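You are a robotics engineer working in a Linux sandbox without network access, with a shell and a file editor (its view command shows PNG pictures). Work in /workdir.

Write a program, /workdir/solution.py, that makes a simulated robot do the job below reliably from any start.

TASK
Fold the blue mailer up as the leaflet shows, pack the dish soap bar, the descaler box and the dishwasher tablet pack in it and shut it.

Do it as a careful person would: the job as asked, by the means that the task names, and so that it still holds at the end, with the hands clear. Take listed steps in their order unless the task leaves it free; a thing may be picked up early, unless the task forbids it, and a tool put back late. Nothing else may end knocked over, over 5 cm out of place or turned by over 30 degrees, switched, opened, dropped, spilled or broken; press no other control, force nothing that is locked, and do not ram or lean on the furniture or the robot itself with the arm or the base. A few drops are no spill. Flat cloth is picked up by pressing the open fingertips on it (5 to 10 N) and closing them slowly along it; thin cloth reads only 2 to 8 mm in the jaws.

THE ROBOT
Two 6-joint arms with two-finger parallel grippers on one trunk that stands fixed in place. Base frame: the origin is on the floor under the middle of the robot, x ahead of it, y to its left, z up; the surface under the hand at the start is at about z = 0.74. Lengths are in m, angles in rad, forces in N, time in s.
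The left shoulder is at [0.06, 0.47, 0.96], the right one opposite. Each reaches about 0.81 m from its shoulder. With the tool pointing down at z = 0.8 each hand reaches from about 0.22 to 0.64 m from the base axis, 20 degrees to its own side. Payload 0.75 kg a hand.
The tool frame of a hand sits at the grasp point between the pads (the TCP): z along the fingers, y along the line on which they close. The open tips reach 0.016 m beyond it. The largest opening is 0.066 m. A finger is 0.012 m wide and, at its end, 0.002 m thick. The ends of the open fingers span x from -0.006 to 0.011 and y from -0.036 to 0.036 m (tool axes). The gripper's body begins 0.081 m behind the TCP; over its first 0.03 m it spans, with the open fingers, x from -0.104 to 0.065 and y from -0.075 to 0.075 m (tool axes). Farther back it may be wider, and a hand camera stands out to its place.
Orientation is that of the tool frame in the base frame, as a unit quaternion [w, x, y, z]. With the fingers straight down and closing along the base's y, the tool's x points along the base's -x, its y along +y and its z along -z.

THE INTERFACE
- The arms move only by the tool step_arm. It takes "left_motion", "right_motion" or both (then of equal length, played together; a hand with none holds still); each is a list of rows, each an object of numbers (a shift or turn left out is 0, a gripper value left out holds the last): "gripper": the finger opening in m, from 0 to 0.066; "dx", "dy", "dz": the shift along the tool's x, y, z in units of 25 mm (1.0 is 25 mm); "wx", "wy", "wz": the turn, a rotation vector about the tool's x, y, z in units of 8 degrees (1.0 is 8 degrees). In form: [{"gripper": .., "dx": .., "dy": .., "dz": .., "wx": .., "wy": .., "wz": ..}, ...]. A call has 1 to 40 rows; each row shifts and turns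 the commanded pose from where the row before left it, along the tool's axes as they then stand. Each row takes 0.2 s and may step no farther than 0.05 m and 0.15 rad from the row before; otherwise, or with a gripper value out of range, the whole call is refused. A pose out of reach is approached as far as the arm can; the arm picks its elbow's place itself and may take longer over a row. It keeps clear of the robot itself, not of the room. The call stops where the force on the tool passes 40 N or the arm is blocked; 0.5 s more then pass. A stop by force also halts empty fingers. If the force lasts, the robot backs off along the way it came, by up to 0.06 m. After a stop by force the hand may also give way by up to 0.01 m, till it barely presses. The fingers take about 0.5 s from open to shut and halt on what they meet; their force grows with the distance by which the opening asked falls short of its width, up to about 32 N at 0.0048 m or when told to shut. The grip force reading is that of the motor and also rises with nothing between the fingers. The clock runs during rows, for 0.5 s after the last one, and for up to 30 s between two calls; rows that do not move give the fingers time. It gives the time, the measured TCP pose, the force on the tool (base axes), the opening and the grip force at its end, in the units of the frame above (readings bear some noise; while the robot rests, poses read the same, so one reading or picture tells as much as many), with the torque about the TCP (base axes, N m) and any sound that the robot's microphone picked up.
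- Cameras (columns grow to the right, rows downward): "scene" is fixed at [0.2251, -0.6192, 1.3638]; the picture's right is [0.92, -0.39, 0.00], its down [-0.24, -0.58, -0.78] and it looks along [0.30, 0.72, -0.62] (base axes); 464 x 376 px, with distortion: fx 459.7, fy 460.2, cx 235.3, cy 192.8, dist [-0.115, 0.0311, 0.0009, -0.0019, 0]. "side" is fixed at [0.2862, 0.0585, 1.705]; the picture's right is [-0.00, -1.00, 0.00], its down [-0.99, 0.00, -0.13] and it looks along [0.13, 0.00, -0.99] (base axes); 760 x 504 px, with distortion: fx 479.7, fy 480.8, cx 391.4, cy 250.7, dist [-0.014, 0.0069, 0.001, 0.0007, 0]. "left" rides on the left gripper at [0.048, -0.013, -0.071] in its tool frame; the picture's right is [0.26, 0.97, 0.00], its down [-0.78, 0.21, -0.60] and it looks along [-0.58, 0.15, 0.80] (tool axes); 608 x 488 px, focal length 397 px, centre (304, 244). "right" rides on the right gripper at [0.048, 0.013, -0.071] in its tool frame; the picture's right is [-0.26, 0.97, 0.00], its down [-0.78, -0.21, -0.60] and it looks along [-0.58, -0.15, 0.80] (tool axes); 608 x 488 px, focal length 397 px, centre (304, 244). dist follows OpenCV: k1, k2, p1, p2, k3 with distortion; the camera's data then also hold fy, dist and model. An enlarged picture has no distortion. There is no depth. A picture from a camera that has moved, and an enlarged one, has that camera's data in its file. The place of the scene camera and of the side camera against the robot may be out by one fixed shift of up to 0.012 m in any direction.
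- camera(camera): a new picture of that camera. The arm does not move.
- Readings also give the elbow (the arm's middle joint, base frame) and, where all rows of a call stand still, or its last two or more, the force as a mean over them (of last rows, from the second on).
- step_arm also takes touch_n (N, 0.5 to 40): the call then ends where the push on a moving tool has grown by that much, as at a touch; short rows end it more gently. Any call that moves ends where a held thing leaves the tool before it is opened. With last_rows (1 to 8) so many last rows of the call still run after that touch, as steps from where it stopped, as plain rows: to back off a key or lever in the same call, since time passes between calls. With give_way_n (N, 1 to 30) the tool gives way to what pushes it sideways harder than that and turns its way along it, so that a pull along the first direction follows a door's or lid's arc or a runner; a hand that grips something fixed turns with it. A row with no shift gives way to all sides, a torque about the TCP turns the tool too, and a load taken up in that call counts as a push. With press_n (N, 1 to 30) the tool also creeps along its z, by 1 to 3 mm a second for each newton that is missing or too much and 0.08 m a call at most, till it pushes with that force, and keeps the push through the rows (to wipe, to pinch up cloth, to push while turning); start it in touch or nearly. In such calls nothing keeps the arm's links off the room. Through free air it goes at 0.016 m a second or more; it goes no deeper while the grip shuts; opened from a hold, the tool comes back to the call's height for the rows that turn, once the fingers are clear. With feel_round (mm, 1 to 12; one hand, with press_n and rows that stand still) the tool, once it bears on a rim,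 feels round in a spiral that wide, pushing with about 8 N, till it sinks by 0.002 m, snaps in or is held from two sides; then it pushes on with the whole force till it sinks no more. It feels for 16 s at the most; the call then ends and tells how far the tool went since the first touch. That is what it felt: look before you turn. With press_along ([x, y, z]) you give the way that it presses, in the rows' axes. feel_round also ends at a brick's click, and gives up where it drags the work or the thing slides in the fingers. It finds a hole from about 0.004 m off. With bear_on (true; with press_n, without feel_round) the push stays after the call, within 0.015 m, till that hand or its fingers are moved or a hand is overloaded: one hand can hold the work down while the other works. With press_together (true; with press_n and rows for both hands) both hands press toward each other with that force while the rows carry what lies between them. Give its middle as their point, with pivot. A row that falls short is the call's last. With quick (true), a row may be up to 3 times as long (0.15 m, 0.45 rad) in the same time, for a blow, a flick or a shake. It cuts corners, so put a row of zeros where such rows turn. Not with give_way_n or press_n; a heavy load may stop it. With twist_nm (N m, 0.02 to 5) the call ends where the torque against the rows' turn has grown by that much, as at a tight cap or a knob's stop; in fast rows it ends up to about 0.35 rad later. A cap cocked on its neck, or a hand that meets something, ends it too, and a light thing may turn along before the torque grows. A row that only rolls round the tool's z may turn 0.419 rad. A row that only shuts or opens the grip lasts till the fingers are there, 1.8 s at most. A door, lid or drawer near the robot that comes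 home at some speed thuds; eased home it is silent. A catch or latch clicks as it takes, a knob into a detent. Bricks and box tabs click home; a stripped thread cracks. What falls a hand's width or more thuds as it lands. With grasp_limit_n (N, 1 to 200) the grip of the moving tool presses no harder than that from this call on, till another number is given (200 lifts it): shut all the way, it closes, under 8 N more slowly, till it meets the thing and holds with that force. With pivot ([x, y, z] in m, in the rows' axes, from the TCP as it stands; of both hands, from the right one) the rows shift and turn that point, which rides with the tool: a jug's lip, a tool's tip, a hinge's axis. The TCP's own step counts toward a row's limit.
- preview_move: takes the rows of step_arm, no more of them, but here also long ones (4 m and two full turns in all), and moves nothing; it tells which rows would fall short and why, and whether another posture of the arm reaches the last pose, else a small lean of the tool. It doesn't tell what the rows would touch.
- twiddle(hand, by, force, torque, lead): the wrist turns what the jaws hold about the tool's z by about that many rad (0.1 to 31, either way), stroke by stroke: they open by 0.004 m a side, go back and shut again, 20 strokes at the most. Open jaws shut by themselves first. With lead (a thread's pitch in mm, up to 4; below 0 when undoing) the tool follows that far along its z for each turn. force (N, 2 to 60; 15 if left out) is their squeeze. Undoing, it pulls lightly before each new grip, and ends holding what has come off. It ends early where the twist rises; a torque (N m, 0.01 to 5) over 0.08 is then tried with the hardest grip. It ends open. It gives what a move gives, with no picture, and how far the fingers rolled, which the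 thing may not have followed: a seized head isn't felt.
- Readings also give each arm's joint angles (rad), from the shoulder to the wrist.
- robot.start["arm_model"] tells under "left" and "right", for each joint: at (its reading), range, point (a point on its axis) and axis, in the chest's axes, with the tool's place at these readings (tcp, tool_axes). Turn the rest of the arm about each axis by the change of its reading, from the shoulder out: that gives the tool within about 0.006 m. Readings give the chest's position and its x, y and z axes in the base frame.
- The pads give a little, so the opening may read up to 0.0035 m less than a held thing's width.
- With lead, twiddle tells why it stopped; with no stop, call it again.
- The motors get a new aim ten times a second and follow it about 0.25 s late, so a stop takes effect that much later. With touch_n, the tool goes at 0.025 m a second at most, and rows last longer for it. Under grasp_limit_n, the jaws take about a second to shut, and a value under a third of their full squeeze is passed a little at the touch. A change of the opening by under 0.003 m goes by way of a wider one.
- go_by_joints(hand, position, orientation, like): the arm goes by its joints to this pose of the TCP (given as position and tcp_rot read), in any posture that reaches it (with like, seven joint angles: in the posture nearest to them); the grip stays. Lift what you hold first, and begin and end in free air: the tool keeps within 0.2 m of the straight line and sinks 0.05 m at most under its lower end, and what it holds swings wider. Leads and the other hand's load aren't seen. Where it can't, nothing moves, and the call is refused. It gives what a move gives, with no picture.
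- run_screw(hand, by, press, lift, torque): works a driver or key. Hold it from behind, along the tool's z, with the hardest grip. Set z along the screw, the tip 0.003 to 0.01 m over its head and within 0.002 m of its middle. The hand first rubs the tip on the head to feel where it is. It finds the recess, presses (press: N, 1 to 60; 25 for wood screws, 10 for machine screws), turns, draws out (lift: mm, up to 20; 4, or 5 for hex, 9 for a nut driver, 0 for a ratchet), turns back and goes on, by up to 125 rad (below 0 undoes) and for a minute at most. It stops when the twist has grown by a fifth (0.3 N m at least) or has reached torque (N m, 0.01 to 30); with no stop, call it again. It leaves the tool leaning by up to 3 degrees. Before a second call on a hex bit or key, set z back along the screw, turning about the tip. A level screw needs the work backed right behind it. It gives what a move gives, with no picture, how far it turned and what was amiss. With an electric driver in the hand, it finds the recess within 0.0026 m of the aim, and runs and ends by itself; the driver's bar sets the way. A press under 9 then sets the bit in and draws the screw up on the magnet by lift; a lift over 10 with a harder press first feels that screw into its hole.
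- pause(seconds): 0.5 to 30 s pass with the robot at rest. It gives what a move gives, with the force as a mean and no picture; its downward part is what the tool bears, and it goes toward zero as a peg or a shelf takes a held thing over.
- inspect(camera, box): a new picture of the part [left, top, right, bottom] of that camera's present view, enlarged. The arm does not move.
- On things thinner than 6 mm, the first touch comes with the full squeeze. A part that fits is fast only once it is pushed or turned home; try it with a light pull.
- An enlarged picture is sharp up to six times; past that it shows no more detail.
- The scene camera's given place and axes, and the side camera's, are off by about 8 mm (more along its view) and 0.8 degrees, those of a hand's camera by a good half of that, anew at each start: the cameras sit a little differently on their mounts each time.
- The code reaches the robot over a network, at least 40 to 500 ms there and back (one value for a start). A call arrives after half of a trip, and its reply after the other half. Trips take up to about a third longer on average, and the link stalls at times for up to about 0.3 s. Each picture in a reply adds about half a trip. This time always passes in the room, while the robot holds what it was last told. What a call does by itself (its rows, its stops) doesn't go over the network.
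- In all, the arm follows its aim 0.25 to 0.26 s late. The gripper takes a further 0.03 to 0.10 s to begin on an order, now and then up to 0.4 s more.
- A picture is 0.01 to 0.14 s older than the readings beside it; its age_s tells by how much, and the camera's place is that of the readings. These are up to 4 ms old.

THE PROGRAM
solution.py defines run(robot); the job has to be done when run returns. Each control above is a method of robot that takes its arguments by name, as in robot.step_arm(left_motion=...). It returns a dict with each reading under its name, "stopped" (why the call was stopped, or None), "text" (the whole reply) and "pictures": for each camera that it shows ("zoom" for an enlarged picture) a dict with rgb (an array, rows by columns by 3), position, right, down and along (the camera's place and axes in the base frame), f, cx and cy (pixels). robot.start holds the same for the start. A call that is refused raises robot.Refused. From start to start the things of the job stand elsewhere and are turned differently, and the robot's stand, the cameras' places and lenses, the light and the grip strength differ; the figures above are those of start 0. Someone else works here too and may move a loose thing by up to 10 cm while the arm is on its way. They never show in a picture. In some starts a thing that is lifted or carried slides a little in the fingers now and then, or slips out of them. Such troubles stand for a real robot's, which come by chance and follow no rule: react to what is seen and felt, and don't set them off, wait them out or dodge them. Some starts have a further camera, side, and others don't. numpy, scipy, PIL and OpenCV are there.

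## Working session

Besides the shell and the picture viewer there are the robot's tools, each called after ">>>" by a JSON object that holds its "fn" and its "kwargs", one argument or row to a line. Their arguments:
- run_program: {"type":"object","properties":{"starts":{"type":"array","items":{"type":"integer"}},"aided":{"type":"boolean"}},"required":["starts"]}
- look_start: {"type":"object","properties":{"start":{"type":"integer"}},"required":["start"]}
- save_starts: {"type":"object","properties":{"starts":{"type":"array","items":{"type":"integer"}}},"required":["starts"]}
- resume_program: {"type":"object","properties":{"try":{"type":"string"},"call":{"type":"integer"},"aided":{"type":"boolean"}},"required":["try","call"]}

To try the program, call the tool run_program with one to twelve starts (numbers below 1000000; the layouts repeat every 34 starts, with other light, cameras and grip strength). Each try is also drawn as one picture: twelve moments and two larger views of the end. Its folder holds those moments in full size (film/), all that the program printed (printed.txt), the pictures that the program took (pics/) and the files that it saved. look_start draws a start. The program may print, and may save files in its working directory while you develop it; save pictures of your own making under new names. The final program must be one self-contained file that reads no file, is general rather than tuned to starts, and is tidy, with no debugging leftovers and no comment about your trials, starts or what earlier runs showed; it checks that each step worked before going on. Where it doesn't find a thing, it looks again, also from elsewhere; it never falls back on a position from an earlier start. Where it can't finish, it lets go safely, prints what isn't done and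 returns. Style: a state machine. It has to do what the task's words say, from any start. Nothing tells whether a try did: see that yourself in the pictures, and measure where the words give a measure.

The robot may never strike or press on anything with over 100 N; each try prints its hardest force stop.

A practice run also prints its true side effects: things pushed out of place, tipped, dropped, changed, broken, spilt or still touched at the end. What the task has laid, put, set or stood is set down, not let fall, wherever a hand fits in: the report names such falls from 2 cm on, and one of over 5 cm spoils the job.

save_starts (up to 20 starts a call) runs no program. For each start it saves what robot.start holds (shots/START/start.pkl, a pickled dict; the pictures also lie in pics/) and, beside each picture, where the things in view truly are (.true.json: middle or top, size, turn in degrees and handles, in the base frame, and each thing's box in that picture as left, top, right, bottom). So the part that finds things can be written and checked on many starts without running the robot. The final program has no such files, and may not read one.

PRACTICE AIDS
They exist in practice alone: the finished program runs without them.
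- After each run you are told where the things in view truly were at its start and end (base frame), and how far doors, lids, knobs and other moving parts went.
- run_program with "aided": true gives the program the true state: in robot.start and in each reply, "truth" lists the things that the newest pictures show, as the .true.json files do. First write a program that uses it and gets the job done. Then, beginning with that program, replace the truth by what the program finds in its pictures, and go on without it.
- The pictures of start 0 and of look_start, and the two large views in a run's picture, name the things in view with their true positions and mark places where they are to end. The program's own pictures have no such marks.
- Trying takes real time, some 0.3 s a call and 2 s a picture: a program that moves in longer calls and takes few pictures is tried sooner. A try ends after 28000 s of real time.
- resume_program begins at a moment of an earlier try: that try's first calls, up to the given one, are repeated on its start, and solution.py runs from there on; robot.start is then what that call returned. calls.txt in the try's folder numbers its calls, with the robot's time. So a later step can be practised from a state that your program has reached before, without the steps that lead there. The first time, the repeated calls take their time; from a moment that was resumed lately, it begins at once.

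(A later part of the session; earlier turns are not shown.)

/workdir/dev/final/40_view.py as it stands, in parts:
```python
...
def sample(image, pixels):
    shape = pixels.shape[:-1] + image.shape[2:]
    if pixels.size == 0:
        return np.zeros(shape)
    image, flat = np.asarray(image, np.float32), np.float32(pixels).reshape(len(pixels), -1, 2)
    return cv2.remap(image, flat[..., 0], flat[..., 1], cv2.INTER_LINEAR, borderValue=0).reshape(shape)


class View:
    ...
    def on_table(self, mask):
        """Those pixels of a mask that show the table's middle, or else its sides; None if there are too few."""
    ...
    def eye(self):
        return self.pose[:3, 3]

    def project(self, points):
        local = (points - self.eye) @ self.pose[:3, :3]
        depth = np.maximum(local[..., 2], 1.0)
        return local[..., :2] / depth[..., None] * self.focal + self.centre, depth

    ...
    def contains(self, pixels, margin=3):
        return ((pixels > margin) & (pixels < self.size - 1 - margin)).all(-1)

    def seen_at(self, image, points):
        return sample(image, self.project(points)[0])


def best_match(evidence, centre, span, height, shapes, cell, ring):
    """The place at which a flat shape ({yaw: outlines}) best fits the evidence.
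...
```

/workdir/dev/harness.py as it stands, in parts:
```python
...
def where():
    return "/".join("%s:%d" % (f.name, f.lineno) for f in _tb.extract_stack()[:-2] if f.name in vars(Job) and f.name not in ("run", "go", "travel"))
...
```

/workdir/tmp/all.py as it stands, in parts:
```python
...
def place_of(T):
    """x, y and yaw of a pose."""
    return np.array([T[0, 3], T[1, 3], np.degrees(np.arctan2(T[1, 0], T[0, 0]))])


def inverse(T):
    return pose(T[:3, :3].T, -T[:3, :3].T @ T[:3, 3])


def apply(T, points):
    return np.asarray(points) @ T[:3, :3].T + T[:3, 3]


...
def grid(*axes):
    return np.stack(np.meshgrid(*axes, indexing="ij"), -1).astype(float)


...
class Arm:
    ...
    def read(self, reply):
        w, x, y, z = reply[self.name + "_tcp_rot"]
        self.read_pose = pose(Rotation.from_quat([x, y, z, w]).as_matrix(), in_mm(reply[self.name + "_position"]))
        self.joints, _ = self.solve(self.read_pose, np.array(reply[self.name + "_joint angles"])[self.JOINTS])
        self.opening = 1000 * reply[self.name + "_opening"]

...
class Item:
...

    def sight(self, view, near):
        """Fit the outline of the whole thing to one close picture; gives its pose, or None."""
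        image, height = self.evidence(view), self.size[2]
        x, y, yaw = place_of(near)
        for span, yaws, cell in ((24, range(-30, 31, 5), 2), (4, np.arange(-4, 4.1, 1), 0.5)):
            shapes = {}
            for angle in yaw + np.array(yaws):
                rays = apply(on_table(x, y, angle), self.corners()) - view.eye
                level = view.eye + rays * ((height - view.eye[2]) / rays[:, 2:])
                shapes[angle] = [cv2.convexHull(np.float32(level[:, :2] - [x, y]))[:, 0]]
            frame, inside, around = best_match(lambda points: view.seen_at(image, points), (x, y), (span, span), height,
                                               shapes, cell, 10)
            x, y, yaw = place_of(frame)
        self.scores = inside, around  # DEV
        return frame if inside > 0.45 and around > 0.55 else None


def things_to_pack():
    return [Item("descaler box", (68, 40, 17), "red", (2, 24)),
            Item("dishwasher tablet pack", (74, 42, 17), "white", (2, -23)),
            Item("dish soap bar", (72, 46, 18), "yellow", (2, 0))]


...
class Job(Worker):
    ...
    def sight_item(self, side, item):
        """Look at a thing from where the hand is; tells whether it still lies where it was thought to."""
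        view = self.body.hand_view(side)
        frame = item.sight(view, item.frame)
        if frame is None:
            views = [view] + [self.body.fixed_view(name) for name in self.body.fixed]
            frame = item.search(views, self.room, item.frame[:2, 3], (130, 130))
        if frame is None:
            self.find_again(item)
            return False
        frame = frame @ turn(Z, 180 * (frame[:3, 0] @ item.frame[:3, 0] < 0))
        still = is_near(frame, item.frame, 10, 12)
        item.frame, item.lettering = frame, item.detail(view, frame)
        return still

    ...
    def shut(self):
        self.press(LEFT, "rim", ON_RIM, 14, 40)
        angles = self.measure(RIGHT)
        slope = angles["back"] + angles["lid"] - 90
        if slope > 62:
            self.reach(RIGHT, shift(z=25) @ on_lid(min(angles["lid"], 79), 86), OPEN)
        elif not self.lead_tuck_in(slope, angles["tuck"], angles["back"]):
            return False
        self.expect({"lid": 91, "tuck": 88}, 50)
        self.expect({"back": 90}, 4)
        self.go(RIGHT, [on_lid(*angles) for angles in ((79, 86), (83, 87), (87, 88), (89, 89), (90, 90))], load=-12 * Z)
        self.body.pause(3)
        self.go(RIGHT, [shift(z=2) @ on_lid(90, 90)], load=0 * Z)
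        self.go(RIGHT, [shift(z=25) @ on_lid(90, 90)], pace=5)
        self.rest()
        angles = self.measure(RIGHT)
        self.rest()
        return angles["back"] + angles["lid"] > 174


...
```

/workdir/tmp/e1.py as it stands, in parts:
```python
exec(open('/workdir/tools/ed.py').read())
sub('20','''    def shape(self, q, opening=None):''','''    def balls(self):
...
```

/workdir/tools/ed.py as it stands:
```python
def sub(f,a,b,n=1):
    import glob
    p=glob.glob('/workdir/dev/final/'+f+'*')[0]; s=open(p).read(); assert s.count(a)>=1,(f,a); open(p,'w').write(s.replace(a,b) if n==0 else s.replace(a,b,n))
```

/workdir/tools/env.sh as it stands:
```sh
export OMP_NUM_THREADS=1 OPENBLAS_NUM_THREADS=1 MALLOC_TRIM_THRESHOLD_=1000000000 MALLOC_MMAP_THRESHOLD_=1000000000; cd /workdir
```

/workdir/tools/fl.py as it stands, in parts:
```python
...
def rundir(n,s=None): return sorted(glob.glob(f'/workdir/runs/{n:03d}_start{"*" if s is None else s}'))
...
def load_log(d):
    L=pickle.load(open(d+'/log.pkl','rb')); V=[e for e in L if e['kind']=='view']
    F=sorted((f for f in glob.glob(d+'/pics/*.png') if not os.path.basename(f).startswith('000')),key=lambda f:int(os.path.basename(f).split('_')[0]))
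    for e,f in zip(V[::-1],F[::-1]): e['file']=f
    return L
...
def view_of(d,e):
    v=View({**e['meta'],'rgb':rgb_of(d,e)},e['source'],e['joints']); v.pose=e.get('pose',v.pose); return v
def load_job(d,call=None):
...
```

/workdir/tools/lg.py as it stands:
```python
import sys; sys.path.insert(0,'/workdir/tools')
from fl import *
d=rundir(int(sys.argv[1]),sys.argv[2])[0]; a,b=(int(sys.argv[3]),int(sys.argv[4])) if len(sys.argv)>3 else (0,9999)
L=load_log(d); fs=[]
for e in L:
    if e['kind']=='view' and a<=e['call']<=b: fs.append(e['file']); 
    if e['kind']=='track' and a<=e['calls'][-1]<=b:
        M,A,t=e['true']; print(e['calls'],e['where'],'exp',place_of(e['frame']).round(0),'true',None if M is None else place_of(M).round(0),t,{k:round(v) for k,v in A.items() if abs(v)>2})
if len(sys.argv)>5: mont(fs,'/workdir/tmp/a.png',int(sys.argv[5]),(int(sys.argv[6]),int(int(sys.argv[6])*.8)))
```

View /workdir/tmp/a.png

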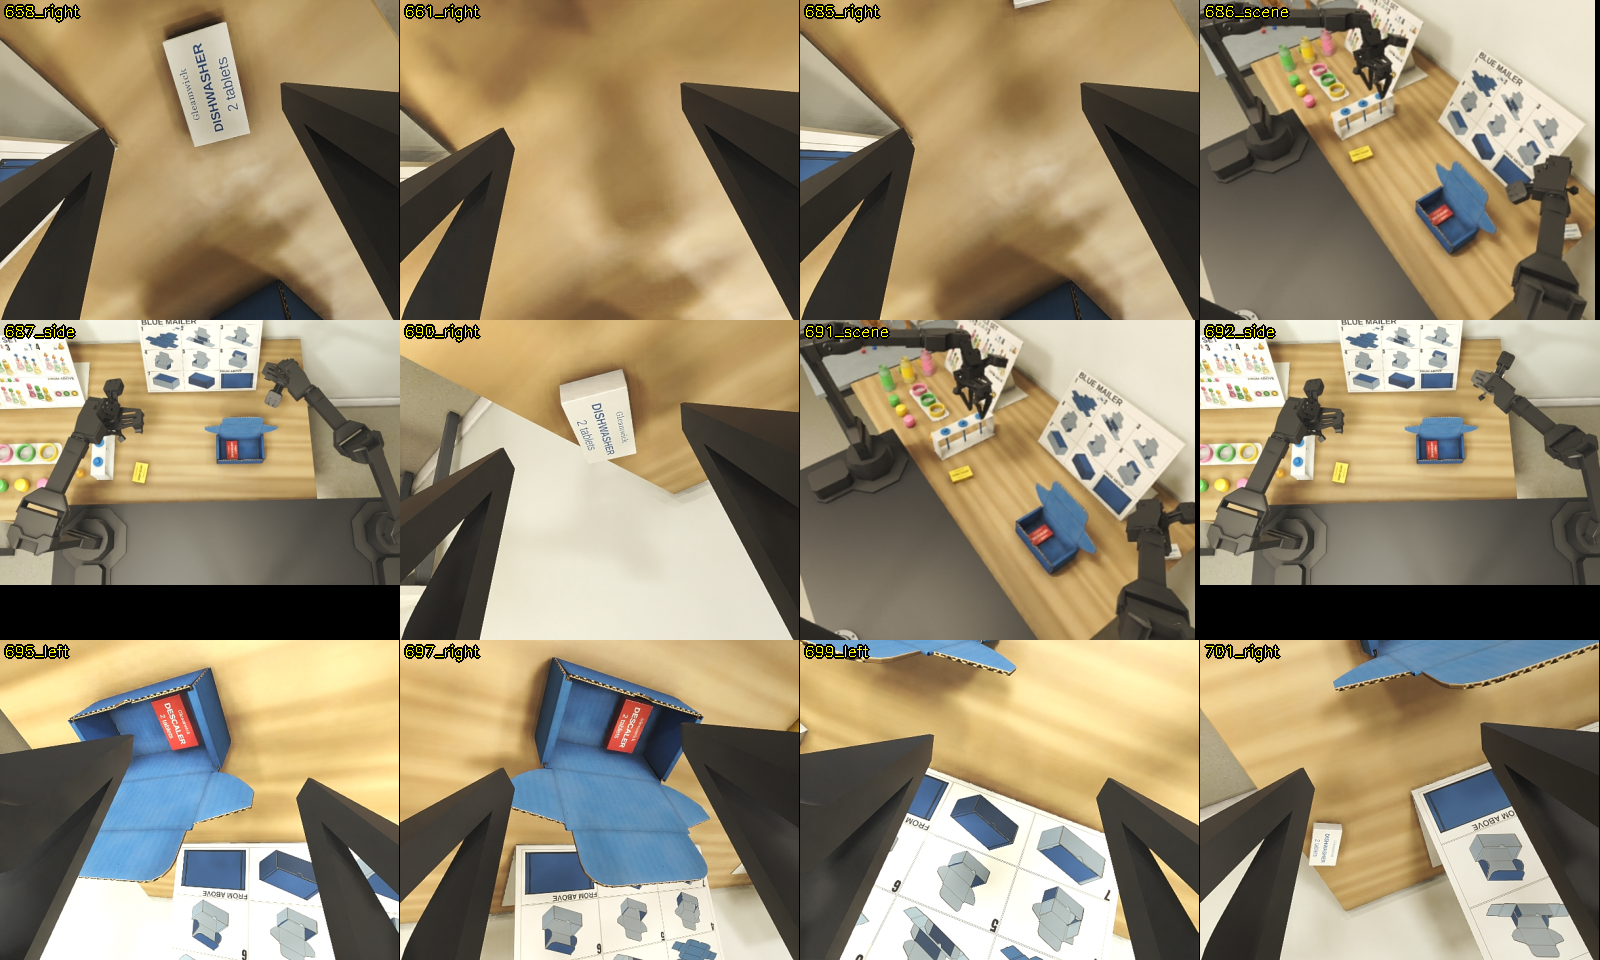

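```bash
cd /workdir; . tools/env.sh; tail -n 22 runs/075_start152/states.txt | cut -c1-330; echo; grep -n -B2 -A3 FAILED runs/075_start150/states.txt | cut -c1-300 | head -c 2000; echo; tail -n 5 runs/075_start162/states.txt | cut -c1-400; cat dev/final/60_room.py
```

```text
lay blank straight #47 [shown white 0.16]     FAILED 308 38 4  
lay blank straight #66 [shown-in white 0.31][slide 0 0 0 0 0 0 0.95][drag 0 0 2 slid 12]     ok 358 -11 2  
calibrate #114   cal [14, 14, 2, 2] 356 -11 2 true 358 -11 2
     ok 358 -11 2  
lift front wall #182      ok 360 -8 2  fr48 rfe16
lift back wall #224      ok 361 -4 3  ba31 fr48 rbe14 rfe16
stand back wall up #269 [drag -0 -1 1 slid 6]     ok 360 -24 -5  ba88 fr47 lbe-22 rbe-22 rfe16
stand front wall up #336 [drag -1 1 -1 slid 1]     ok 379 -17 0  ba87 fr88 lbe-22 lfe-22 rfe-22
fold right ears in #403      ok 376 0 0  ba78 fr88 lbe-22 lfe-22 rbe79 rfe80
raise right wall #453      ok 379 1 0  ba88 fr88 lbe-22 lfe-22 rfe82 rt25
lock right wall #470 <click>     ok 381 1 0  ba86 fr87 lbe-22 lfe-22 rfe89 ri97 rt82
fold left ears in #485      ok 372 -23 1  ba86 fr88 lfe80 rbe89 rfe89 ri97 ro90 rt82
raise left wall #535      ok 370 -24 1  ba86 fr89 lfe84 lt25 rbe89 rfe89 ri97 ro90 rt82
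lock left wall #548 <click>     ok 373 -24 1  ba86 fr88 lfe89 li98 rbe89 rfe89 ri97 ro90 rt82
set box down #563 ok
pack descaler box #563 [shown red 0.48][slide 0 0 0 0 0 0 0.95][shown-in red 0.38]     ok 373 -24 1  ba86 fr88 lbe89 lfe89 li98 lo90 lt81 rt82
pack tablet pack #597 [shown white -1.00]     FAILED 371 -20 -1  ba86 fr88 rbe89 rfe89 ri97 ro90 rt82
pack tablet pack #623      FAILED 371 -20 -1  ba86 fr88 rbe89 rfe89 ri97 ro90 rt82
pack tablet pack #749 [shown-in white 0.82][slide 0 0 0 0 0 0 0.97][shown-in white 0.12][slide 0 0 0 0 0 0 0.88][shown-in white 0.53]     ok 371 -20 -1  ba86 fr88 lfe89 li98 lt81 rbe89 rfe89 ri97 ro90 rt82
pack soap bar #831 [shown yellow -0.48]     FAILED 371 -21 0  ba86 fr88 rbe89 rfe89 ri97 ro90 rt82
pack soap bar #857 [shown yellow -0.28]     FAILED 371 -21 0  ba86 fr88 rbe89 rfe89 ri97 ro90 rt82
pack soap bar #883 [shown-in yellow -0.41]     FAILED 371 -21 0  ba86 fr88 rbe89 rfe89 ri97 ro90 rt82

9-stand front wall up #342      ok 383 -42 -1  ba87 fr88 lbe-22 lfe-22 rfe-22
10-fold right ears in #360      ok 382 5 -1  ba77 fr88 lbe-22 lfe-22 rbe80 rfe78
11:raise right wall #410      FAILED 386 8 -1  ba88 fr88 lbe-21 lfe-16 rfe78
12-raise right wall #427      ok 385 8 -1  ba88 fr88 lbe-21 lfe-16 rfe82 rt27
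13-lock right wall #444 <click>     ok 386 7 -1  ba86 fr87 lbe-21 lfe-16 rfe89 ri98 rt81
14-fold left ears in #460      ok 382 -23 2 t1 ba86 fr88 lfe79 rbe89 rfe89 ri98 ro90 rt81
--
17-set box down #538 ok
18-pack descaler box #538 [shown red 0.52][slide 0 0 0 0 0 0 0.81][shown-in red 0.58]     ok 384 -27 3  ba86 fr88 lbe89 lfe89 li95 lo90 lt84 rt81
19:pack tablet pack #573 [shown white 0.13]     FAILED 383 -26 3  ba86 fr88 rbe89 rfe89 ri98 ro90 rt81
20-pack tablet pack #599 [shown white 0.41][slide 0 0 0 0 0 0 0.90][shown-in white 0.66]     ok 383 -26 3  ba86 fr88 lt84 rbe89 rfe89 ri98 ro90 rt81
21:pack soap bar #631 [shown yellow 0.39]     FAILED 380 -28 5  ba86 fr88 rbe89 rfe89 ri98 ro90 rt81
22-pack soap bar #657 [shown yellow 0.49][slide 0 0 0 0 0 0 0.96][shown-in yellow 0.51]     ok 380 -28 5  ba86 fr88 lfe89 li95 lt84 rfe89 ri98 rt81
23-fold left wing #688      ok 379 -29 6  ba86 lbe89 lfe89 lo90 lt84 lw99 li5 rbe89 ri98 ro90 rt81
24-fold right wing #721      ok 379 -27 5  ba87 lbe89 li95 lo90 lt84 lw99 li5 rfe89 ri98 ro90 rt82 rw99

fold left wing #670      ok 366 -43 3  ba86 lfe89 lo90 lt81 lw99 li6 rbe89 ri98 ro90 rt81
fold right wing #704      ok 365 -41 2  ba86 lbe89 li98 lo90 lt81 lw99 li6 rfe89 ri98 ro90 rt81 rw99
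fold tuck flap #740      ok 363 -41 1  lbe89 li98 lo90 lt81 lw99 rfe89 ri98 ro90 rt81 rw99 tu46
shut lid #751      FAILED 366 -42 2  ba91 fr84 li92 rbe89 rfe89 ri98 ro90 rt81 rw99 tu88
shut lid #794      ok 367 -44 3  ba91 fr84 li92 rfe89 ri98 ro90 rt81 rw99 tu88
# ---------------------------------------------------------------- the room

class Room:
    """The table's edges, and a map of what stands round the work place: the robot's stand, the rack, the leaflet."""

    CELL = 5
    XS, YS, ZS = np.arange(100, 801, CELL), np.arange(-560, 561, CELL), np.arange(0, 301, CELL)
    CELLS = grid(XS, YS, [0])[:, :, 0]
    STAND_EDGE, STAND_HEIGHT, RACK_HEIGHT, LEAFLET_SLOPE = 180, 88, 112, 2

    def __init__(self):
        self.front, self.right, self.rack = self.XS[0], self.YS[0], self.YS[-1]
        self.set_heights(np.zeros(self.CELLS.shape[:2]))

    def find_edges(self, views, blank):
        """The table ends at a straight line beyond which all is greyer than the wood."""
        def step(points, outward):
            total = 0
            for view in views:
                beyond = points + 5 * outward
                greyer = view.seen_at(view.blueness, beyond) - view.seen_at(view.blueness, points - 5 * outward)
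                floor = (view.seen_at(view.light, beyond) > 0.3) & (view.seen_at(view.blue, beyond) == 0)
                total += view.seen_at(view.wood, points - 5 * outward) * floor * np.clip(greyer - 0.04, 0, 0.15)
            return total

        x, y = blank[:2, 3]
        self.front = self.XS[(step(self.CELLS, -X).sum(1) * (self.XS < x - 40)).argmax()]
        self.right = self.YS[(step(self.CELLS, -Y).sum(0) * (self.YS < y - 150)).argmax()]

    def on_table(self, points, margin=0):
        return (points[..., 0] > self.front + margin) & (points[..., 1] > self.right + margin)

    def find_obstacles(self, views, loose):
        """Whatever hides the wood and is not one of the loose things (given as points) is in the way."""
        wood = sum(view.seen_at(view.wood, self.CELLS) for view in views)
        other = sum(view.seen_at((1 - view.wood) * (view.light > 0.6), self.CELLS) for view in views)
        taken = cKDTree(loose[:, :2]).query(self.CELLS[..., :2])[0] < 14
        blocked = self.on_table(self.CELLS, 10) & ~taken & (wood < np.maximum(other, 0.5))
        blocked &= ndimage.binary_opening(blocked, np.ones((5, 5)), border_value=1)
        beside = blocked & (np.abs(self.CELLS[..., 0] - 420) < 100) & (self.CELLS[..., 1] > 180)
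        self.rack = self.CELLS[beside, 1].min(initial=self.YS[-1])
        heights = self.LEAFLET_SLOPE * self.CELL * np.cumsum(blocked, axis=0) * blocked
        self.set_heights(np.where(self.YS > self.rack - 15, self.RACK_HEIGHT * blocked, heights))

    def set_heights(self, heights):
        self.heights = heights
        solid = self.ZS < np.where(self.XS[:, None] <= self.STAND_EDGE, self.STAND_HEIGHT, heights)[..., None]
        self.distance = np.int16(self.CELL * (ndimage.distance_transform_edt(~solid) - ndimage.distance_transform_edt(solid)))

    def clearance(self, points):
        cells = np.rint((points - [self.XS[0], self.YS[0], 0]) / self.CELL).astype(int)
        cells = np.clip(cells, 0, np.array(self.distance.shape) - 1)
        return self.distance[tuple(cells.T)].min() - self.CELL / 2
```

```bash
cd /workdir; . tools/env.sh; python3 tools/lg.py 75 150 410 428 4 400 | head -c 1500; cp tmp/a.png tmp/b.png; grep -n "" runs/075_start150/moves.txt | sed -n 1,3p | cut -c1-200; awk '$1>=410 && $1<=445' runs/075_start150/moves.txt | cut -c1-200 | head -c 7000
```

```text
[406, 408, 409, 410] step:1583/fold_ears:1891 exp [383.   9.  -1.] true [382.   5.  -1.] 0 {'left front ear': -22, 'front': 88, 'back': 77, 'left back ear': -22, 'right front ear': 78, 'right back ear': 80}
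[423, 425, 426, 427] step:1583/raise_side:1915 exp [384.   9.  -1.] true [386.   8.  -1.] 0 {'left front ear': -16, 'front': 88, 'back': 88, 'left back ear': -21, 'right front ear': 78}
1:1 4s survey:1616 | L 314 124 225 e -1 1 -0 r0.3 F 3 -2 -0 g66 | R 379 -167 211 e 1 1 -0 r0.3 F 1 2 1 g66 | 
2:2 5s survey:1616 | L 314 124 225 e -1 1 -0 r0.2 F 2 -2 -0 g66 | R 379 -167 211 e 0 0 -0 r0.3 F 1 1 -0 g66 | 
3:4 7s survey:1616 | L 314 125 225 e -1 1 0 r0.1 F 2 -2 -0 g66 | R 314 -123 223 e 0 -1 -2 r0.4 F 3 3 0 g66 | 
411 623s raise_side:1902 | L -47 42 33 e -1 -1 -0 r2.2 F -1 -0 17 g2 | R -6 -224 149 e -0 -1 -1 r0.4 F 2 -0 -1 g66 | 
412 625s raise_side:1903 | L -46 53 66 e 0 -0 -3 r0.6 F 2 -2 -3 g3 | R -6 -224 149 e 0 -1 -1 r0.3 F 2 1 -2 g66 | 
413 627s raise_side:1904 | L -46 52 67 e 0 -1 -2 r0.4 F 3 -2 -3 g2 | R -8 -163 76 e -2 -1 -3 r0.6 F -2 -1 1 g66 | 
414 629s raise_side:1907 | L -44 46 34 e 3 4 1 r1.7 F -4 9 20 g2 | R -8 -134 118 e -2 -1 -4 r0.6 F -0 -1 -2 g66 | 
415 631s raise_side:1909 | L -44 46 34 e 3 4 1 r1.8 F -4 9 20 g2 | R -7 -73 142 e -1 -2 -3 r0.5 F -3 -2 1 g66 | 
416 632s raise_side:1910 | L -44 46 34 e 3 4 1 r1.9 F -4 9 19 g2 | R -6 -19 110 e -0 -1 -3 r0.5 F -2 -2 1 g66 | 
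417 635s raise_side:1911 | L -43 45 34 e 3 3 1 r1.9 F -4 8 19 g2 | R -6 -182 156 e 0 -0 -2 r0.3 F 3 1 -1 g66 | 
418 637s nudge_back_wall:1918 | L -43 45 34 e 3 3 1 r2.0 F -4 8 19 g2 | R 96 -122 185 e -0 -0 -4 r0.4 F -3 -2 1 g66 | 
419 638s nudge_back_wall:1920 | L -43 45 34 e 3 3 1 r2.0 F -4 6 18 g2 | R 95 -38 188 e -1 1 -1 r0.5 F -4 -3 1 g66 | 
420 641s nudge_back_wall:1921 | L -44 45 34 e 3 2 1 r2.1 F -4 8 18 g2 | R 20 -40 192 e 5 -2 3 r0.7 F 4 2 -1 g66 | 
421 643s nudge_back_wall:1922 | L -43 45 34 e 3 2 1 r2.0 F -3 7 19 g2 | R 68 -126 189 e 2 0 -0 r0.2 F 4 1 -2 g66 | 
422 649s raise_side:1915 | L -43 44 34 e 3 2 1 r2.1 F -3 6 18 g2 | R -7 -169 140 e -0 1 0 r0.4 F -1 1 1 g66 | 
424 651s raise_side:1915 | L -43 44 34 e 3 2 1 r2.2 F -2 5 17 g2 | R -78 -127 160 e -0 -0 3 r0.3 F 2 3 -1 g66 | 
428 660s raise_side:1902 | L -47 41 34 e 3 1 1 r2.2 F -2 4 17 g2 | R -6 -224 149 e 0 -1 -1 r0.5 F 2 1 -2 g66 | 
429 662s raise_side:1903 | L -50 51 68 e 1 0 -2 r0.6 F 2 -2 -3 g2 | R -6 -224 149 e 0 -1 -1 r0.4 F 2 0 -1 g66 | 
430 664s raise_side:1904 | L -50 51 68 e 1 0 -1 r0.5 F 2 -2 -3 g2 | R -9 -163 75 e -3 -2 -3 r0.9 F -2 -1 1 g66 | 
431 666s raise_side:1907 | L -50 44 34 e 0 4 1 r1.8 F -6 11 22 g2 | R -6 -135 117 e -0 -3 -4 r0.9 F 0 -2 -2 g66 | 
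432 668s raise_side:1909 | L -50 44 34 e 1 4 1 r2.0 F -5 9 21 g2 | R -6 -72 142 e -0 -1 -3 r0.9 F -3 -3 -0 g66 | 
433 669s raise_side:1910 | L -50 44 34 e 1 4 1 r2.0 F -5 9 21 g2 | R -4 -19 111 e 2 -1 -2 r0.6 F -2 -4 2 g66 | 
434 672s raise_side:1911 | L -50 43 34 e 1 4 1 r2.0 F -5 9 20 g2 | R -4 -183 158 e 2 -1 -0 r0.4 F 2 2 -2 g66 | 
435 674s nudge_back_wall:1918 | L -50 43 34 e 1 3 1 r2.0 F -3 8 20 g2 | R 95 -123 186 e -1 -2 -3 r0.5 F -4 -1 1 g66 | 
436 675s nudge_back_wall:1920 | L -49 43 34 e 1 3 1 r2.0 F -3 6 19 g2 | R 95 -37 187 e -1 2 -2 r0.3 F -3 -1 1 g66 | 
437 678s nudge_back_wall:1921 | L -50 43 34 e 1 3 1 r2.2 F -4 8 20 g2 | R 20 -39 190 e 4 -0 1 r0.6 F 4 2 -0 g66 | 
438 680s nudge_back_wall:1922 | L -50 42 34 e 1 3 1 r2.2 F -4 8 19 g2 | R 69 -126 189 e 3 1 -0 r0.3 F 3 1 -1 g66 | 
439 686s raise_side:1915 | L -49 42 34 e 1 2 1 r2.4 F -3 5 18 g2 | R -6 -169 139 e 0 1 -1 r0.2 F 0 0 0 g66 | 
441 688s raise_side:1915 | L -49 42 34 e 2 2 0 r2.3 F -3 5 18 g2 | R -77 -126 158 e 1 1 1 r0.4 F 2 2 -1 g66 | 
445 696s lock_side:1932 | L -47 41 34 e 2 2 0 r2.4 F -2 4 18 g2 | R -7 -222 85 e -1 0 -1 r0.4 F 1 1 1 g66 | 
```

View /workdir/tmp/b.png

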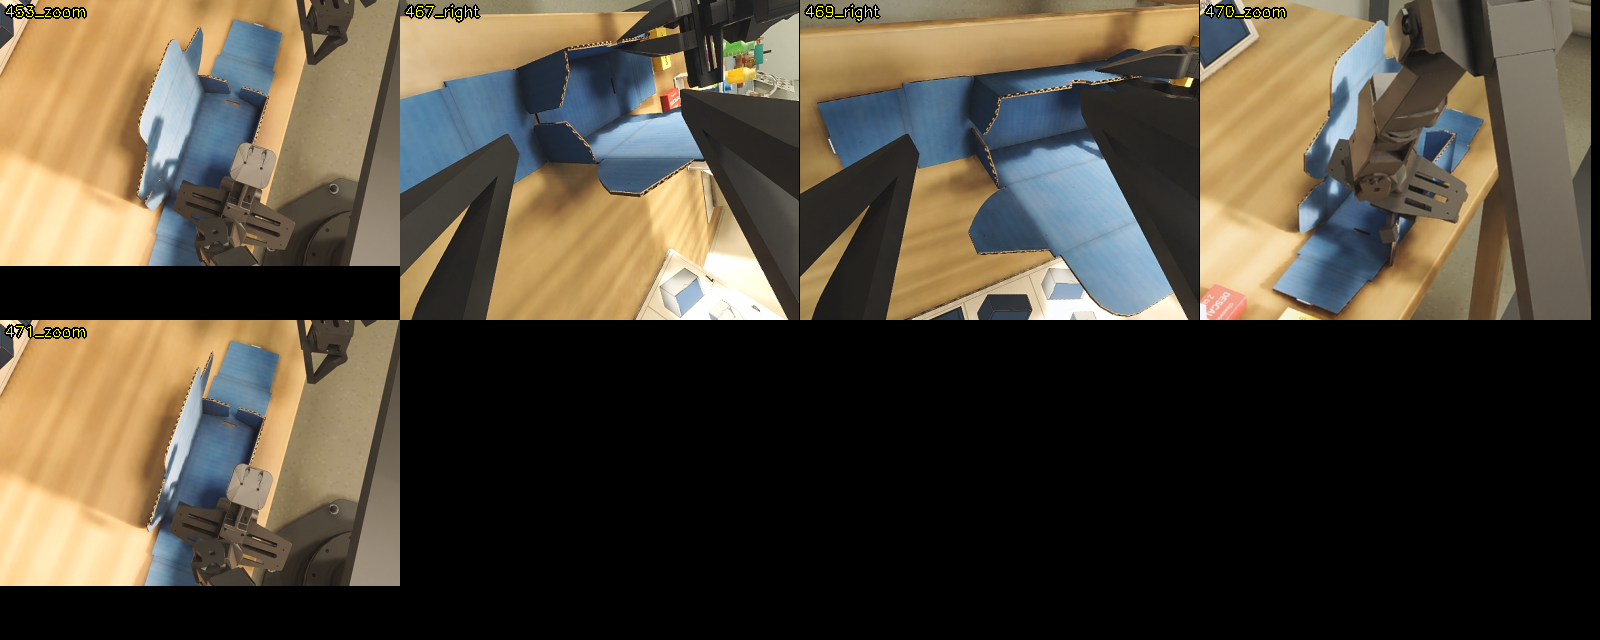

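```bash
cd /workdir; . tools/env.sh; python3 tools/tr.py 75 162 v 750-830 | head -c 3000; cat runs/075_start162/printed.txt | tail -n 8 | cut -c1-300; python3 tools/lg.py 75 162 780 795 4 400 | head -c 1500; cat dev/final/52_tracking.py
```

```text
162 751 fold the tuck  fold_tuck:22 4 [0.8 1.3 0.2] mf0.020 0.7s 
162 756 shut the lid shut:2230 4 [1.  1.3 0.2] mf0.010 0.5s 
162 767 shut the lid shut:2231 5 [0.5 1.  0.2] mf0.014 0.5s 
162 793 shut the lid shut:2244 5 [-0.3  0.9  0.2] mf0.024 2.1s li83/92
162 799 shut the lid shut:2230 4 [-0.9  0.6  0.2] mf0.021 0.2s li83/92
162 810 shut the lid shut:2231 5 [-0.1  0.8  0.3] mf0.014 0.2s li83/91
162 826 shut the lid shut:2244 5 [-0.4  1.  -0. ] mf0.046 3.0s li85/92
162 7 rms [0.6 1.  0.2] mean [0.1 1.  0.2]
lay the blank straight: the dish soap bar has been moved
FAILED lay the blank straight 48
pack the tablet pack: the dishwasher tablet pack has been moved
FAILED pack the tablet pack 576
pack the tablet pack: the dishwasher tablet pack has been moved
FAILED pack the tablet pack 607
FAILED shut the lid 794
calls 827 time 1322.9 MB 324
[788, 790, 791, 792, 793] step:1583/shut:2244 exp [365. -43.   1.] true [366. -42.   2.] 0 {'right top': 81, 'right outer': 90, 'right inner': 98, 'right front ear': 89, 'right wing': 99, 'right back ear': 89, 'lid': 92, 'tuck': 88, 'front': 84, 'back': 91}
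# ---------------------------------------------------------------- following the mailer as it is folded

class Tracker:
    """Fits the mailer's pose and creases to a set of pictures: roughly by outline and lines, then finely by edges."""

    SHRINK = 3
    CONTENTS = grid([-40, 40], [-52, 52], [0, 38]).reshape(-1, 3)
    RANGES = {"base": (0, 92), "ear": (-60, 120), "wing": (-40, 120), "lid": (-20, 95), "tuck": (-40, 112)}

    def __init__(self, views, near):
        self.views = views
        self.votes = [cv2.resize(np.float32(view.blue - view.ground), None, fx=1 / self.SHRINK, fy=1 / self.SHRINK,
                                 interpolation=cv2.INTER_AREA) for view in views]
        self.layers = [np.dstack([np.log(cv2.GaussianBlur(view.rgb[..., ::2] + np.float32([20, 8]), (0, 0), 1.06)),
                                  view.blue, 1 - view.blue - view.ground]) for view in views]
        self.cell_areas = [(self.SHRINK * np.linalg.norm(view.eye - near) / view.focal) ** 2 for view in views]

    def outlines(self, mailer):
        """For each picture, a small mask of where the card should show."""
        corners = [apply(T, np.c_[outline, 0 * outline[:, 0]]) for T, outline in zip(mailer.poses(), OUTLINES)]
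        ends, corners = np.cumsum([len(part) for part in corners])[:-1], np.vstack(corners)
        for view, votes in zip(self.views, self.votes):
            pixels, depth = view.project(corners)
            mask = np.zeros(votes.shape, np.uint8)
            for polygon, nearest in zip(np.split(np.int32(16 * ((pixels + 0.5) / self.SHRINK - 0.5)), ends), np.split(depth, ends)):
                if nearest.min() > 10:
                    cv2.fillPoly(mask, [polygon], 1, shift=4)
            yield mask > 0

    def cover(self, mailer):
        """How many mm² of blue the card would cover in the pictures, less those of ground."""
        return sum(area * votes[mask].sum() for mask, votes, area in zip(self.outlines(mailer), self.votes, self.cell_areas))

    def lines(self, mailer, chosen):
        """How well the pictures show a line along the chosen edges, on the same scale."""
        total = 0
        for view, layers in zip(self.views, self.layers):
            profile = Edges(view, mailer, chosen).profile(layers, np.array([-3.0, 0, 2, 4]))
            change = np.abs(profile[:, 1:, :2] - profile[:, :1, :2]).max((1, 2))
            blue, dark = profile[:, 0, 2], profile[:, 3, 3]
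            total += (30 * (np.clip(change / 0.35, 0, 1) - 0.45) * blue * (1 - dark)).sum()
        return total

    def slide(self, mailer, steps):
        """Move the mailer over the table while that lets it cover more blue."""
        best = self.cover(mailer)
        for step in steps:
            for _ in range(8):
                moves = [mailer.changed(mailer.frame @ on_table(*sign * step * way))
                         for way in np.diag([1, 1, 0.5]) for sign in (1, -1)]
                scores = [self.cover(move) for move in moves]
                if max(scores) < best + 20:
                    break
                best, mailer = max(scores), moves[np.argmax(scores)]
        return mailer

    def search(self, mailer):
        """Look for the mailer all round where it was, on its base and on its back."""
        places = grid(np.arange(-120, 121, 24), np.arange(-120, 121, 24), [-24, 0, 24]).reshape(-1, 3)
        shapes = [mailer.changed(base=angle) for angle in {0, 10 * round(mailer.angles["back"] / 10)}]
        moves = sorted((shape.changed(mailer.frame @ on_table(*place)) for shape in shapes for place in places), key=self.cover)
        return max((self.slide(move, (12, 6, 3)) for move in moves[-4:]), key=self.cover)

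    def swing(self, mailer, names, expected, doubts, step):
        """Try some creases at all angles that they may have."""
        def angles(name):
            lowest, highest = self.RANGES.get(name.split()[-1], (-3, 160))
            near = expected[name] + step * np.arange(-(2.5 * doubts[name] // step), 2.5 * doubts[name] // step + 1)
            return np.unique(np.clip(near, lowest, highest))

        def score(guess):
            surprise = sum(min(abs(guess.angles[name] - expected[name]) / 15, 1) for name in names)
            return self.cover(guess) + self.lines(guess, chosen) - 250 * surprise

        chosen = MOVED_BY[EDGE_PANEL][:, [NAMES.index(name) for name in names]].any(1)
        return max((mailer.changed(**dict(zip(names, values))) for values in itertools.product(*map(angles, names))), key=score)

    def refine(self, mailer, doubts):
        """Gauss-Newton on the edges. Each camera may be a little out of place."""
        hinges = len(NAMES)
        spread = np.r_[15, 15, 8, [doubts[name] for name in NAMES], [0.8] * 3 * len(self.views)]
        values, place, angles = 0 * spread, place_of(mailer.frame), np.array([mailer.angles[name] for name in NAMES])
        for reach in (8, 6, 4, 3, 2, 2):
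            poses = mailer.poses()
            pivots, axes = (np.einsum("nij,nj->ni", poses[:, :3, :3], v) for v in (CREASE_POINTS, CREASE_AXES))
            pivots, axes = np.vstack([mailer.frame[:3, 3], pivots + poses[:, :3, 3]]), np.vstack([Z, axes])
            rows, errors = [], []
            for index, view in enumerate(self.views):
                points, panels, across, misses = match_edges(view, mailer, reach)
                turning = np.radians(np.einsum("nhi,ni->nh", np.cross(axes, points[:, None] - pivots), across))
                J = np.zeros((len(points), len(spread)))
                J[:, :2], J[:, 2:3 + hinges] = across[:, :2], turning * MOVED_BY[panels][:, [0, *range(hinges)]]
                own = slice(3 + hinges + 3 * index, 6 + hinges + 3 * index)
                J[:, own] = across
                rows.append(J)
                errors.append(misses - across @ values[own])
            J, errors = np.vstack(rows), np.concatenate(errors)
            weighted = J.T * robust_weights(errors, reach)
            values = values + np.linalg.solve(weighted @ J + np.diag(spread ** -2.0), weighted @ errors - values / spread ** 2)
            mailer = Mailer(on_table(*(place + values[:3])), dict(zip(NAMES, angles + values[3:3 + hinges])))
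        return mailer

    def misfit(self, mailer, arms):
        """The share of the card's outline in the pictures that shows bare table; the arms and the contents are left out."""
        balls, counts = np.vstack([arm.balls() for arm in arms]), np.zeros(2)
        for mask, view in zip(map(np.uint8, self.outlines(mailer)), self.views):
            pixels, depths = view.project(apply(mailer.poses()[0], self.CONTENTS))
            if mailer.angles["left inner"] > 60 and depths.min() > 10:
                cv2.fillConvexPoly(mask, cv2.convexHull(np.int32(pixels / self.SHRINK)), 0)
            for pixel, depth, radius in zip(*view.project(balls[:, :3]), balls[:, 3]):
                if view.joints is None and depth > radius:
                    cv2.circle(mask, np.int32(pixel / self.SHRINK).tolist(), int(radius * view.focal / depth / self.SHRINK), 0, -1)
            v, u = self.SHRINK * np.array(np.nonzero(ndimage.binary_erosion(mask))) + 1
            at = v.clip(0, view.size[1] - 1), u.clip(0, view.size[0] - 1)
            counts += (view.wood[at] * (view.light[at] > 0.65)).sum(), view.blue[at].sum()
        return counts[0] / max(counts.sum(), 1)

    def fit(self, mailer, before, doubts):
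        """From the expected shape and the one last measured: first how far the step got, then crease by crease."""
        expected, doubtful = mailer.angles, [name for name in NAMES if doubts[name] >= 10]
        mailer = self.slide(mailer, (8, 4, 2))
        if doubtful:
            chosen = MOVED_BY[EDGE_PANEL][:, [NAMES.index(name) for name in doubtful]].any(1)
            shapes = [mailer.changed(**{name: before[name] + share * (expected[name] - before[name]) for name in doubtful})
                      for share in np.linspace(1, 0, 11)]
            mailer = shapes[np.argmax([self.cover(shape) + self.lines(shape, chosen) + 300 * (shape is shapes[0]) for shape in shapes])]
            mailer = self.refine(self.slide(mailer, (4, 2)), doubts)
        if "lid" in doubtful and "tuck" in doubtful:
            mailer = self.swing(mailer, ["lid", "tuck"], expected, doubts, 12)
        for name in doubtful:
            mailer = self.swing(mailer, [name], expected, doubts, 4)
        return self.refine(mailer, {name: min(doubt, 6) for name, doubt in doubts.items()})
```

View /workdir/tmp/a.png

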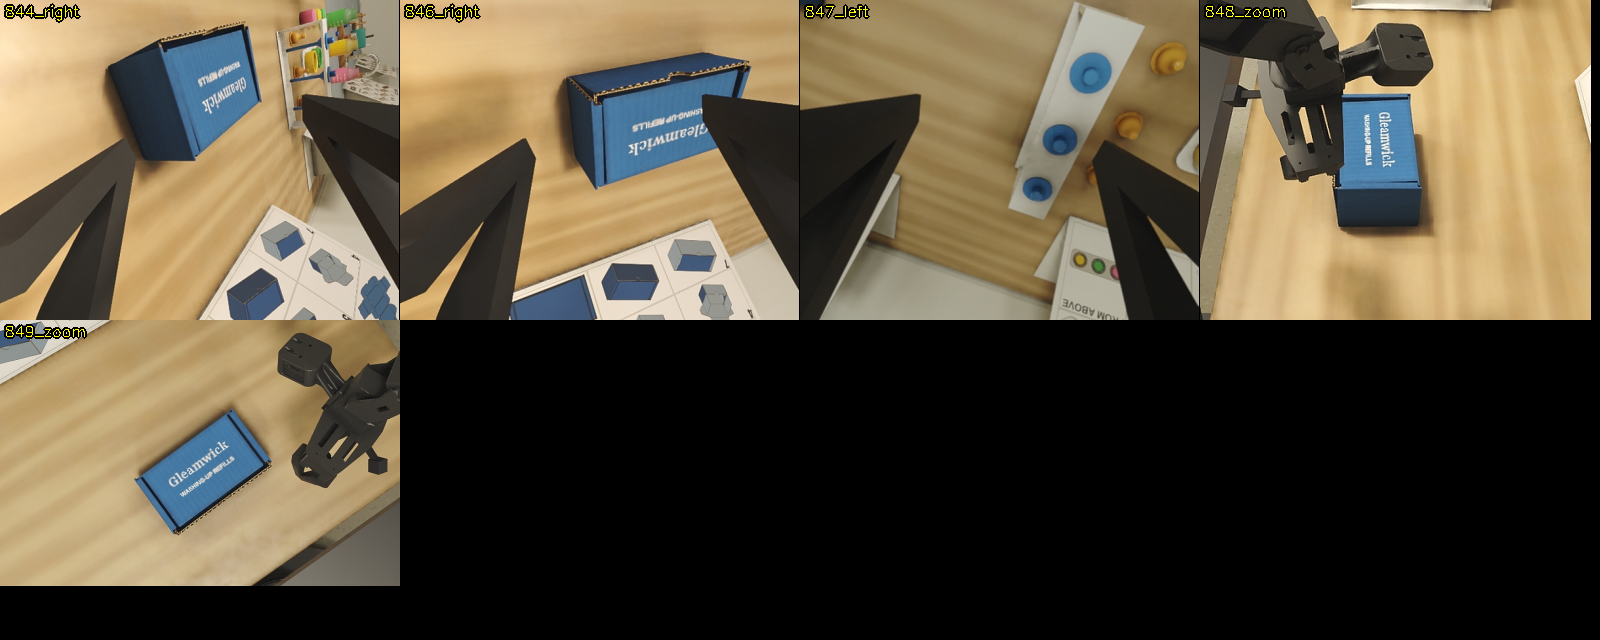

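```bash
cd /workdir; . tools/env.sh; cat > tmp/e.py <<'E'
exec(open('/workdir/tools/ed.py').read())
sub('55','''    def sight(self, view, near):
        """Fit the outline of the whole thing to one close picture; gives its pose, or None."""
        image, height''','''    def sight(self, view, room, near):
        """Fit the outline of the whole thing to one close picture; gives its pose, or None."""
        def evidence(points):
            beneath = view.eye + (points - view.eye) * view.eye[2] / (view.eye[2] - height)
            return np.where(room.on_table(beneath), view.seen_at(image, points), -0.2)

        image, height''')
sub('55','''            frame, inside, around = best_match(lambda points: view.seen_at(image, points), (x, y), (span, span), height,
                                               shapes, cell, 10)
''','''            frame, inside, around = best_match(evidence, (x, y), (span, span), height, shapes, cell, 10)
''')
sub('90','item.sight(view, item.frame)','item.sight(view, self.room, item.frame)')
sub('90','''["lid"] > 174''','''["lid"] > 174 - 2 * self.tries''')
E
python3 tmp/e.py
cat > tools/sg.py <<'E'
"""sg.py RUNS: all sightings again"""
exec(open('/workdir/tools/fl.py').read())
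R=[]
for d in [d for n in sys.argv[1].split(',') for d in rundir(int(n))]:
    if not os.path.exists(d+'/marks.pkl') or not os.path.exists(d+'/log.pkl'): continue
    L=load_log(d); V=[e for e in L if e['kind']=='view']; B=np.eye(4); job=load_job(d)
    for e in L:
        if e['kind']=='cal' and e['frame'] is not None and e['true'] is not None: B=e['frame']@inverse(e['true'])
        if e['kind']=='view' and 'sight_item' in e['where'].split('/')[-1] and e['joints'] is not None:
            v=view_of(d,e); c=[]
            for it in things_to_pack():
                for t in e['truth']:
                    if t['name']==it.name:
                        f=B@on_table(t['centre'][0]*1000,t['centre'][1]*1000,t['yaw']); f[2,3]=0
                        c.append((np.linalg.norm(v.project(f[:3,3]+17*Z)[0]-[304,130]),it,f))
            if not c: continue
            uv,it,f=min(c,key=lambda c:c[0])
            if uv>130: print(d[-12:],e['call'],'far',round(uv)); continue
            g=it.sight(v,job.room,f@on_table(5,-4,6)); er=place_of(inverse(f)@g) if g is not None else [np.nan]*3
            R.append([*it.scores,*er])
            if g is None or min(it.scores)<0.72 or np.abs(er).max()>5: print(d[-12:],e['call'],it.colour,np.round(place_of(f)),'%.2f %.2f'%it.scores,np.round(er,1),job.room.right)
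R=np.array(R); print(len(R),np.nanmin(R,0),np.nanmax(R,0),np.nanstd(R,0))
E
python3 tools/sg.py 73,74,75 | head -c 5000
```

```text
073_start141 633 yellow [ 361.  270. -179.] 0.69 0.99 [ 0.6 -0.4 -1. ] -445
073_start142 48 yellow [313. 229.  21.] 0.71 1.00 [ 1.2 -1.5  0. ] -395
073_start142 554 white [ 516. -316.  -39.] 0.60 0.99 [-0.4  2.6  2. ] -395
073_start142 584 yellow [345. 286. 180.] 0.60 0.99 [ 2.  1. -0.] -395
073_start145 647 white [ 567. -318.   29.] 0.54 0.99 [-0.6  1.4  1. ] -445
074_start149 65 yellow [510. 137.  13.] 0.88 0.97 [-0.7 -6.3 -1. ] -390
074_start151 51 far 131
074_start153 32 red [457. 133. 145.] 0.81 0.85 [-4.6  5.2 -0. ] -440
074_start153 159 yellow [480. 197.   1.] 0.67 0.98 [ 1. -1. -0.] -440
074_start153 667 yellow [568.  93. 120.] 0.71 0.96 [-2.4  0.2 -1. ] -440
075_start147 40 far 166
075_start147 62 yellow [406. 205.  -9.] 0.69 0.97 [ 2.  -0.9  0. ] -440
075_start152 634 far 271
075_start154 67 yellow [514. 156. -79.] 0.71 0.99 [ 1.9  3.7 -0. ] -395
075_start155 556 red [587. 369. 105.] 0.90 0.29 [nan nan nan] -295
075_start160 572 red [600. 210. -90.] 0.70 0.98 [-1.5 -2.  -0. ] -345
075_start160 603 white [ 612. -167.  -76.] 0.52 0.99 [-2.3 -0.2  0. ] -345
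075_start162 587 far 181
180 [ 0.5  0.3 -4.6 -6.3 -2. ] [1.  1.  3.4 5.2 2. ] [0.1 0.1 1.6 1.9 0.6]
```

```bash
cd /workdir; . tools/env.sh; cat > tools/ev.py <<'E'
exec(open('/workdir/tools/fl.py').read())
rows=[]
for a in sys.argv[1:]:
    n,s,c,k=a.split(':'); d=rundir(int(n),s)[0]
    e=[e for e in load_log(d) if e['kind']=='view' and e['call']==int(c)][0]; v=view_of(d,e); it=things_to_pack()[int(k)]
    ev=it.evidence(v); im=np.zeros(ev.shape+(3,),np.uint8); im[ev>0.9]=(0,255,0); im[ev<0]=(0,0,200); im[(ev>0)&(ev<0.9)]=(0,120,0)
    print(a,v.neutral); rows.append(cv2.resize(np.vstack([v.rgb[:,:,::-1],im]),None,fx=0.5,fy=0.5,interpolation=cv2.INTER_AREA))
cv2.imwrite('/workdir/tmp/a.png',np.hstack(rows))
E
python3 tools/ev.py 75:155:556:0 73:142:554:1 73:145:647:1 75:160:603:1 73:142:584:2
```

```text
75:155:556:0 0.297
73:142:554:1 0.32862812
73:145:647:1 0.297
75:160:603:1 0.297
73:142:584:2 0.37986696
```

View /workdir/tmp/a.png

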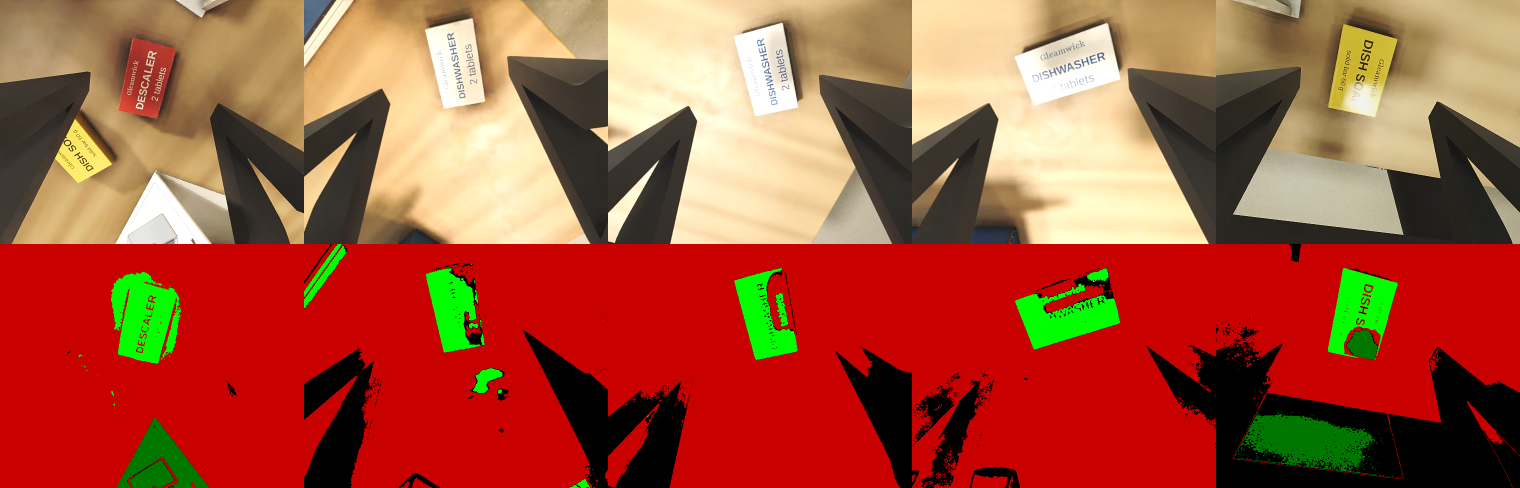

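```bash
cd /workdir; . tools/env.sh; cat > tools/red.py <<'E'
exec(open('/workdir/tools/fl.py').read())
sl=(0.3,0.5,0.7,0.9); out={}
for d in [d for n in (73,74,75) for d in rundir(n)]:
    if not os.path.exists(d+'/marks.pkl') or not os.path.exists(d+'/log.pkl'): continue
    L=load_log(d); B=np.eye(4); c0=[e for e in L if e['kind']=='cal'][:1]
    if not c0: continue
    P=dict(zip(c0[0]['calls'],c0[0]['poses'])); B=c0[0]['frame']@inverse(c0[0]['true'])
    for e in L:
        if e['kind']=='cal' and e['frame'] is not None and e['true'] is not None: B=e['frame']@inverse(e['true'])
        if e['kind']=='view' and ('sight_item' in e['where'].split('/')[-1] or 'survey' in e['where']):
            t=[t for t in e['truth'] if t['name']=='descaler box']
            if not t: continue
            t=t[0]; v=view_of(d,e); v.pose=P.get(e['call'],v.pose); f=B@on_table(t['centre'][0]*1000,t['centre'][1]*1000,t['yaw']); f[2,3]=0
            g=grid(np.arange(-50,51,2),np.arange(-36,37,2),[17]).reshape(-1,3); ins=(np.abs(g[:,:2])<[28,15]).all(1); ring=(np.abs(g[:,:2])>[42,28]).any(1)
            uv=v.project(apply(f,g))[0]
            if not v.contains(uv[ins]).all(): continue
            ti,li=sample(v.tint,uv),sample(v.light,uv)
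            r=[((ti<-0.08-s*np.maximum(1.05-li,0))&(li>0.25)) for s in sl]
            out.setdefault('sight' if 'sight_item' in e['where'].split('/')[-1] and e['joints'] is not None else 'fixed' if e['joints'] is None else 'survey',[]).append([x[ins].mean() for x in r]+[x[ring].mean() for x in r])
np.set_printoptions(precision=2)
for k,a in out.items():
    a=np.array(a); a=a[a[:,0]>0.3]; print(k,len(a),'\n mean',a.mean(0),'\n p5',np.percentile(a,5,0),'\n min',a.min(0),'\n max',a.max(0))
E
python3 tools/red.py | head -c 3000
```

```text
survey 123 
 mean [0.89 0.88 0.86 0.82 0.08 0.08 0.06 0.04] 
 p5 [0.53 0.5  0.46 0.32 0.   0.   0.   0.  ] 
 min [0.35 0.33 0.25 0.03 0.   0.   0.   0.  ] 
 max [1.   1.   1.   1.   0.33 0.32 0.31 0.3 ]
fixed 74 
 mean [0.93 0.92 0.92 0.9  0.02 0.01 0.   0.  ] 
 p5 [0.4  0.4  0.39 0.34 0.   0.   0.   0.  ] 
 min [0.3  0.24 0.21 0.19 0.   0.   0.   0.  ] 
 max [1.   1.   1.   1.   0.28 0.21 0.1  0.04]
sight 72 
 mean [0.91 0.89 0.85 0.76 0.01 0.01 0.   0.  ] 
 p5 [0.76 0.74 0.62 0.39 0.   0.   0.   0.  ] 
 min [0.46 0.44 0.41 0.35 0.   0.   0.   0.  ] 
 max [1.   1.   0.99 0.98 0.1  0.1  0.1  0.1 ]
```

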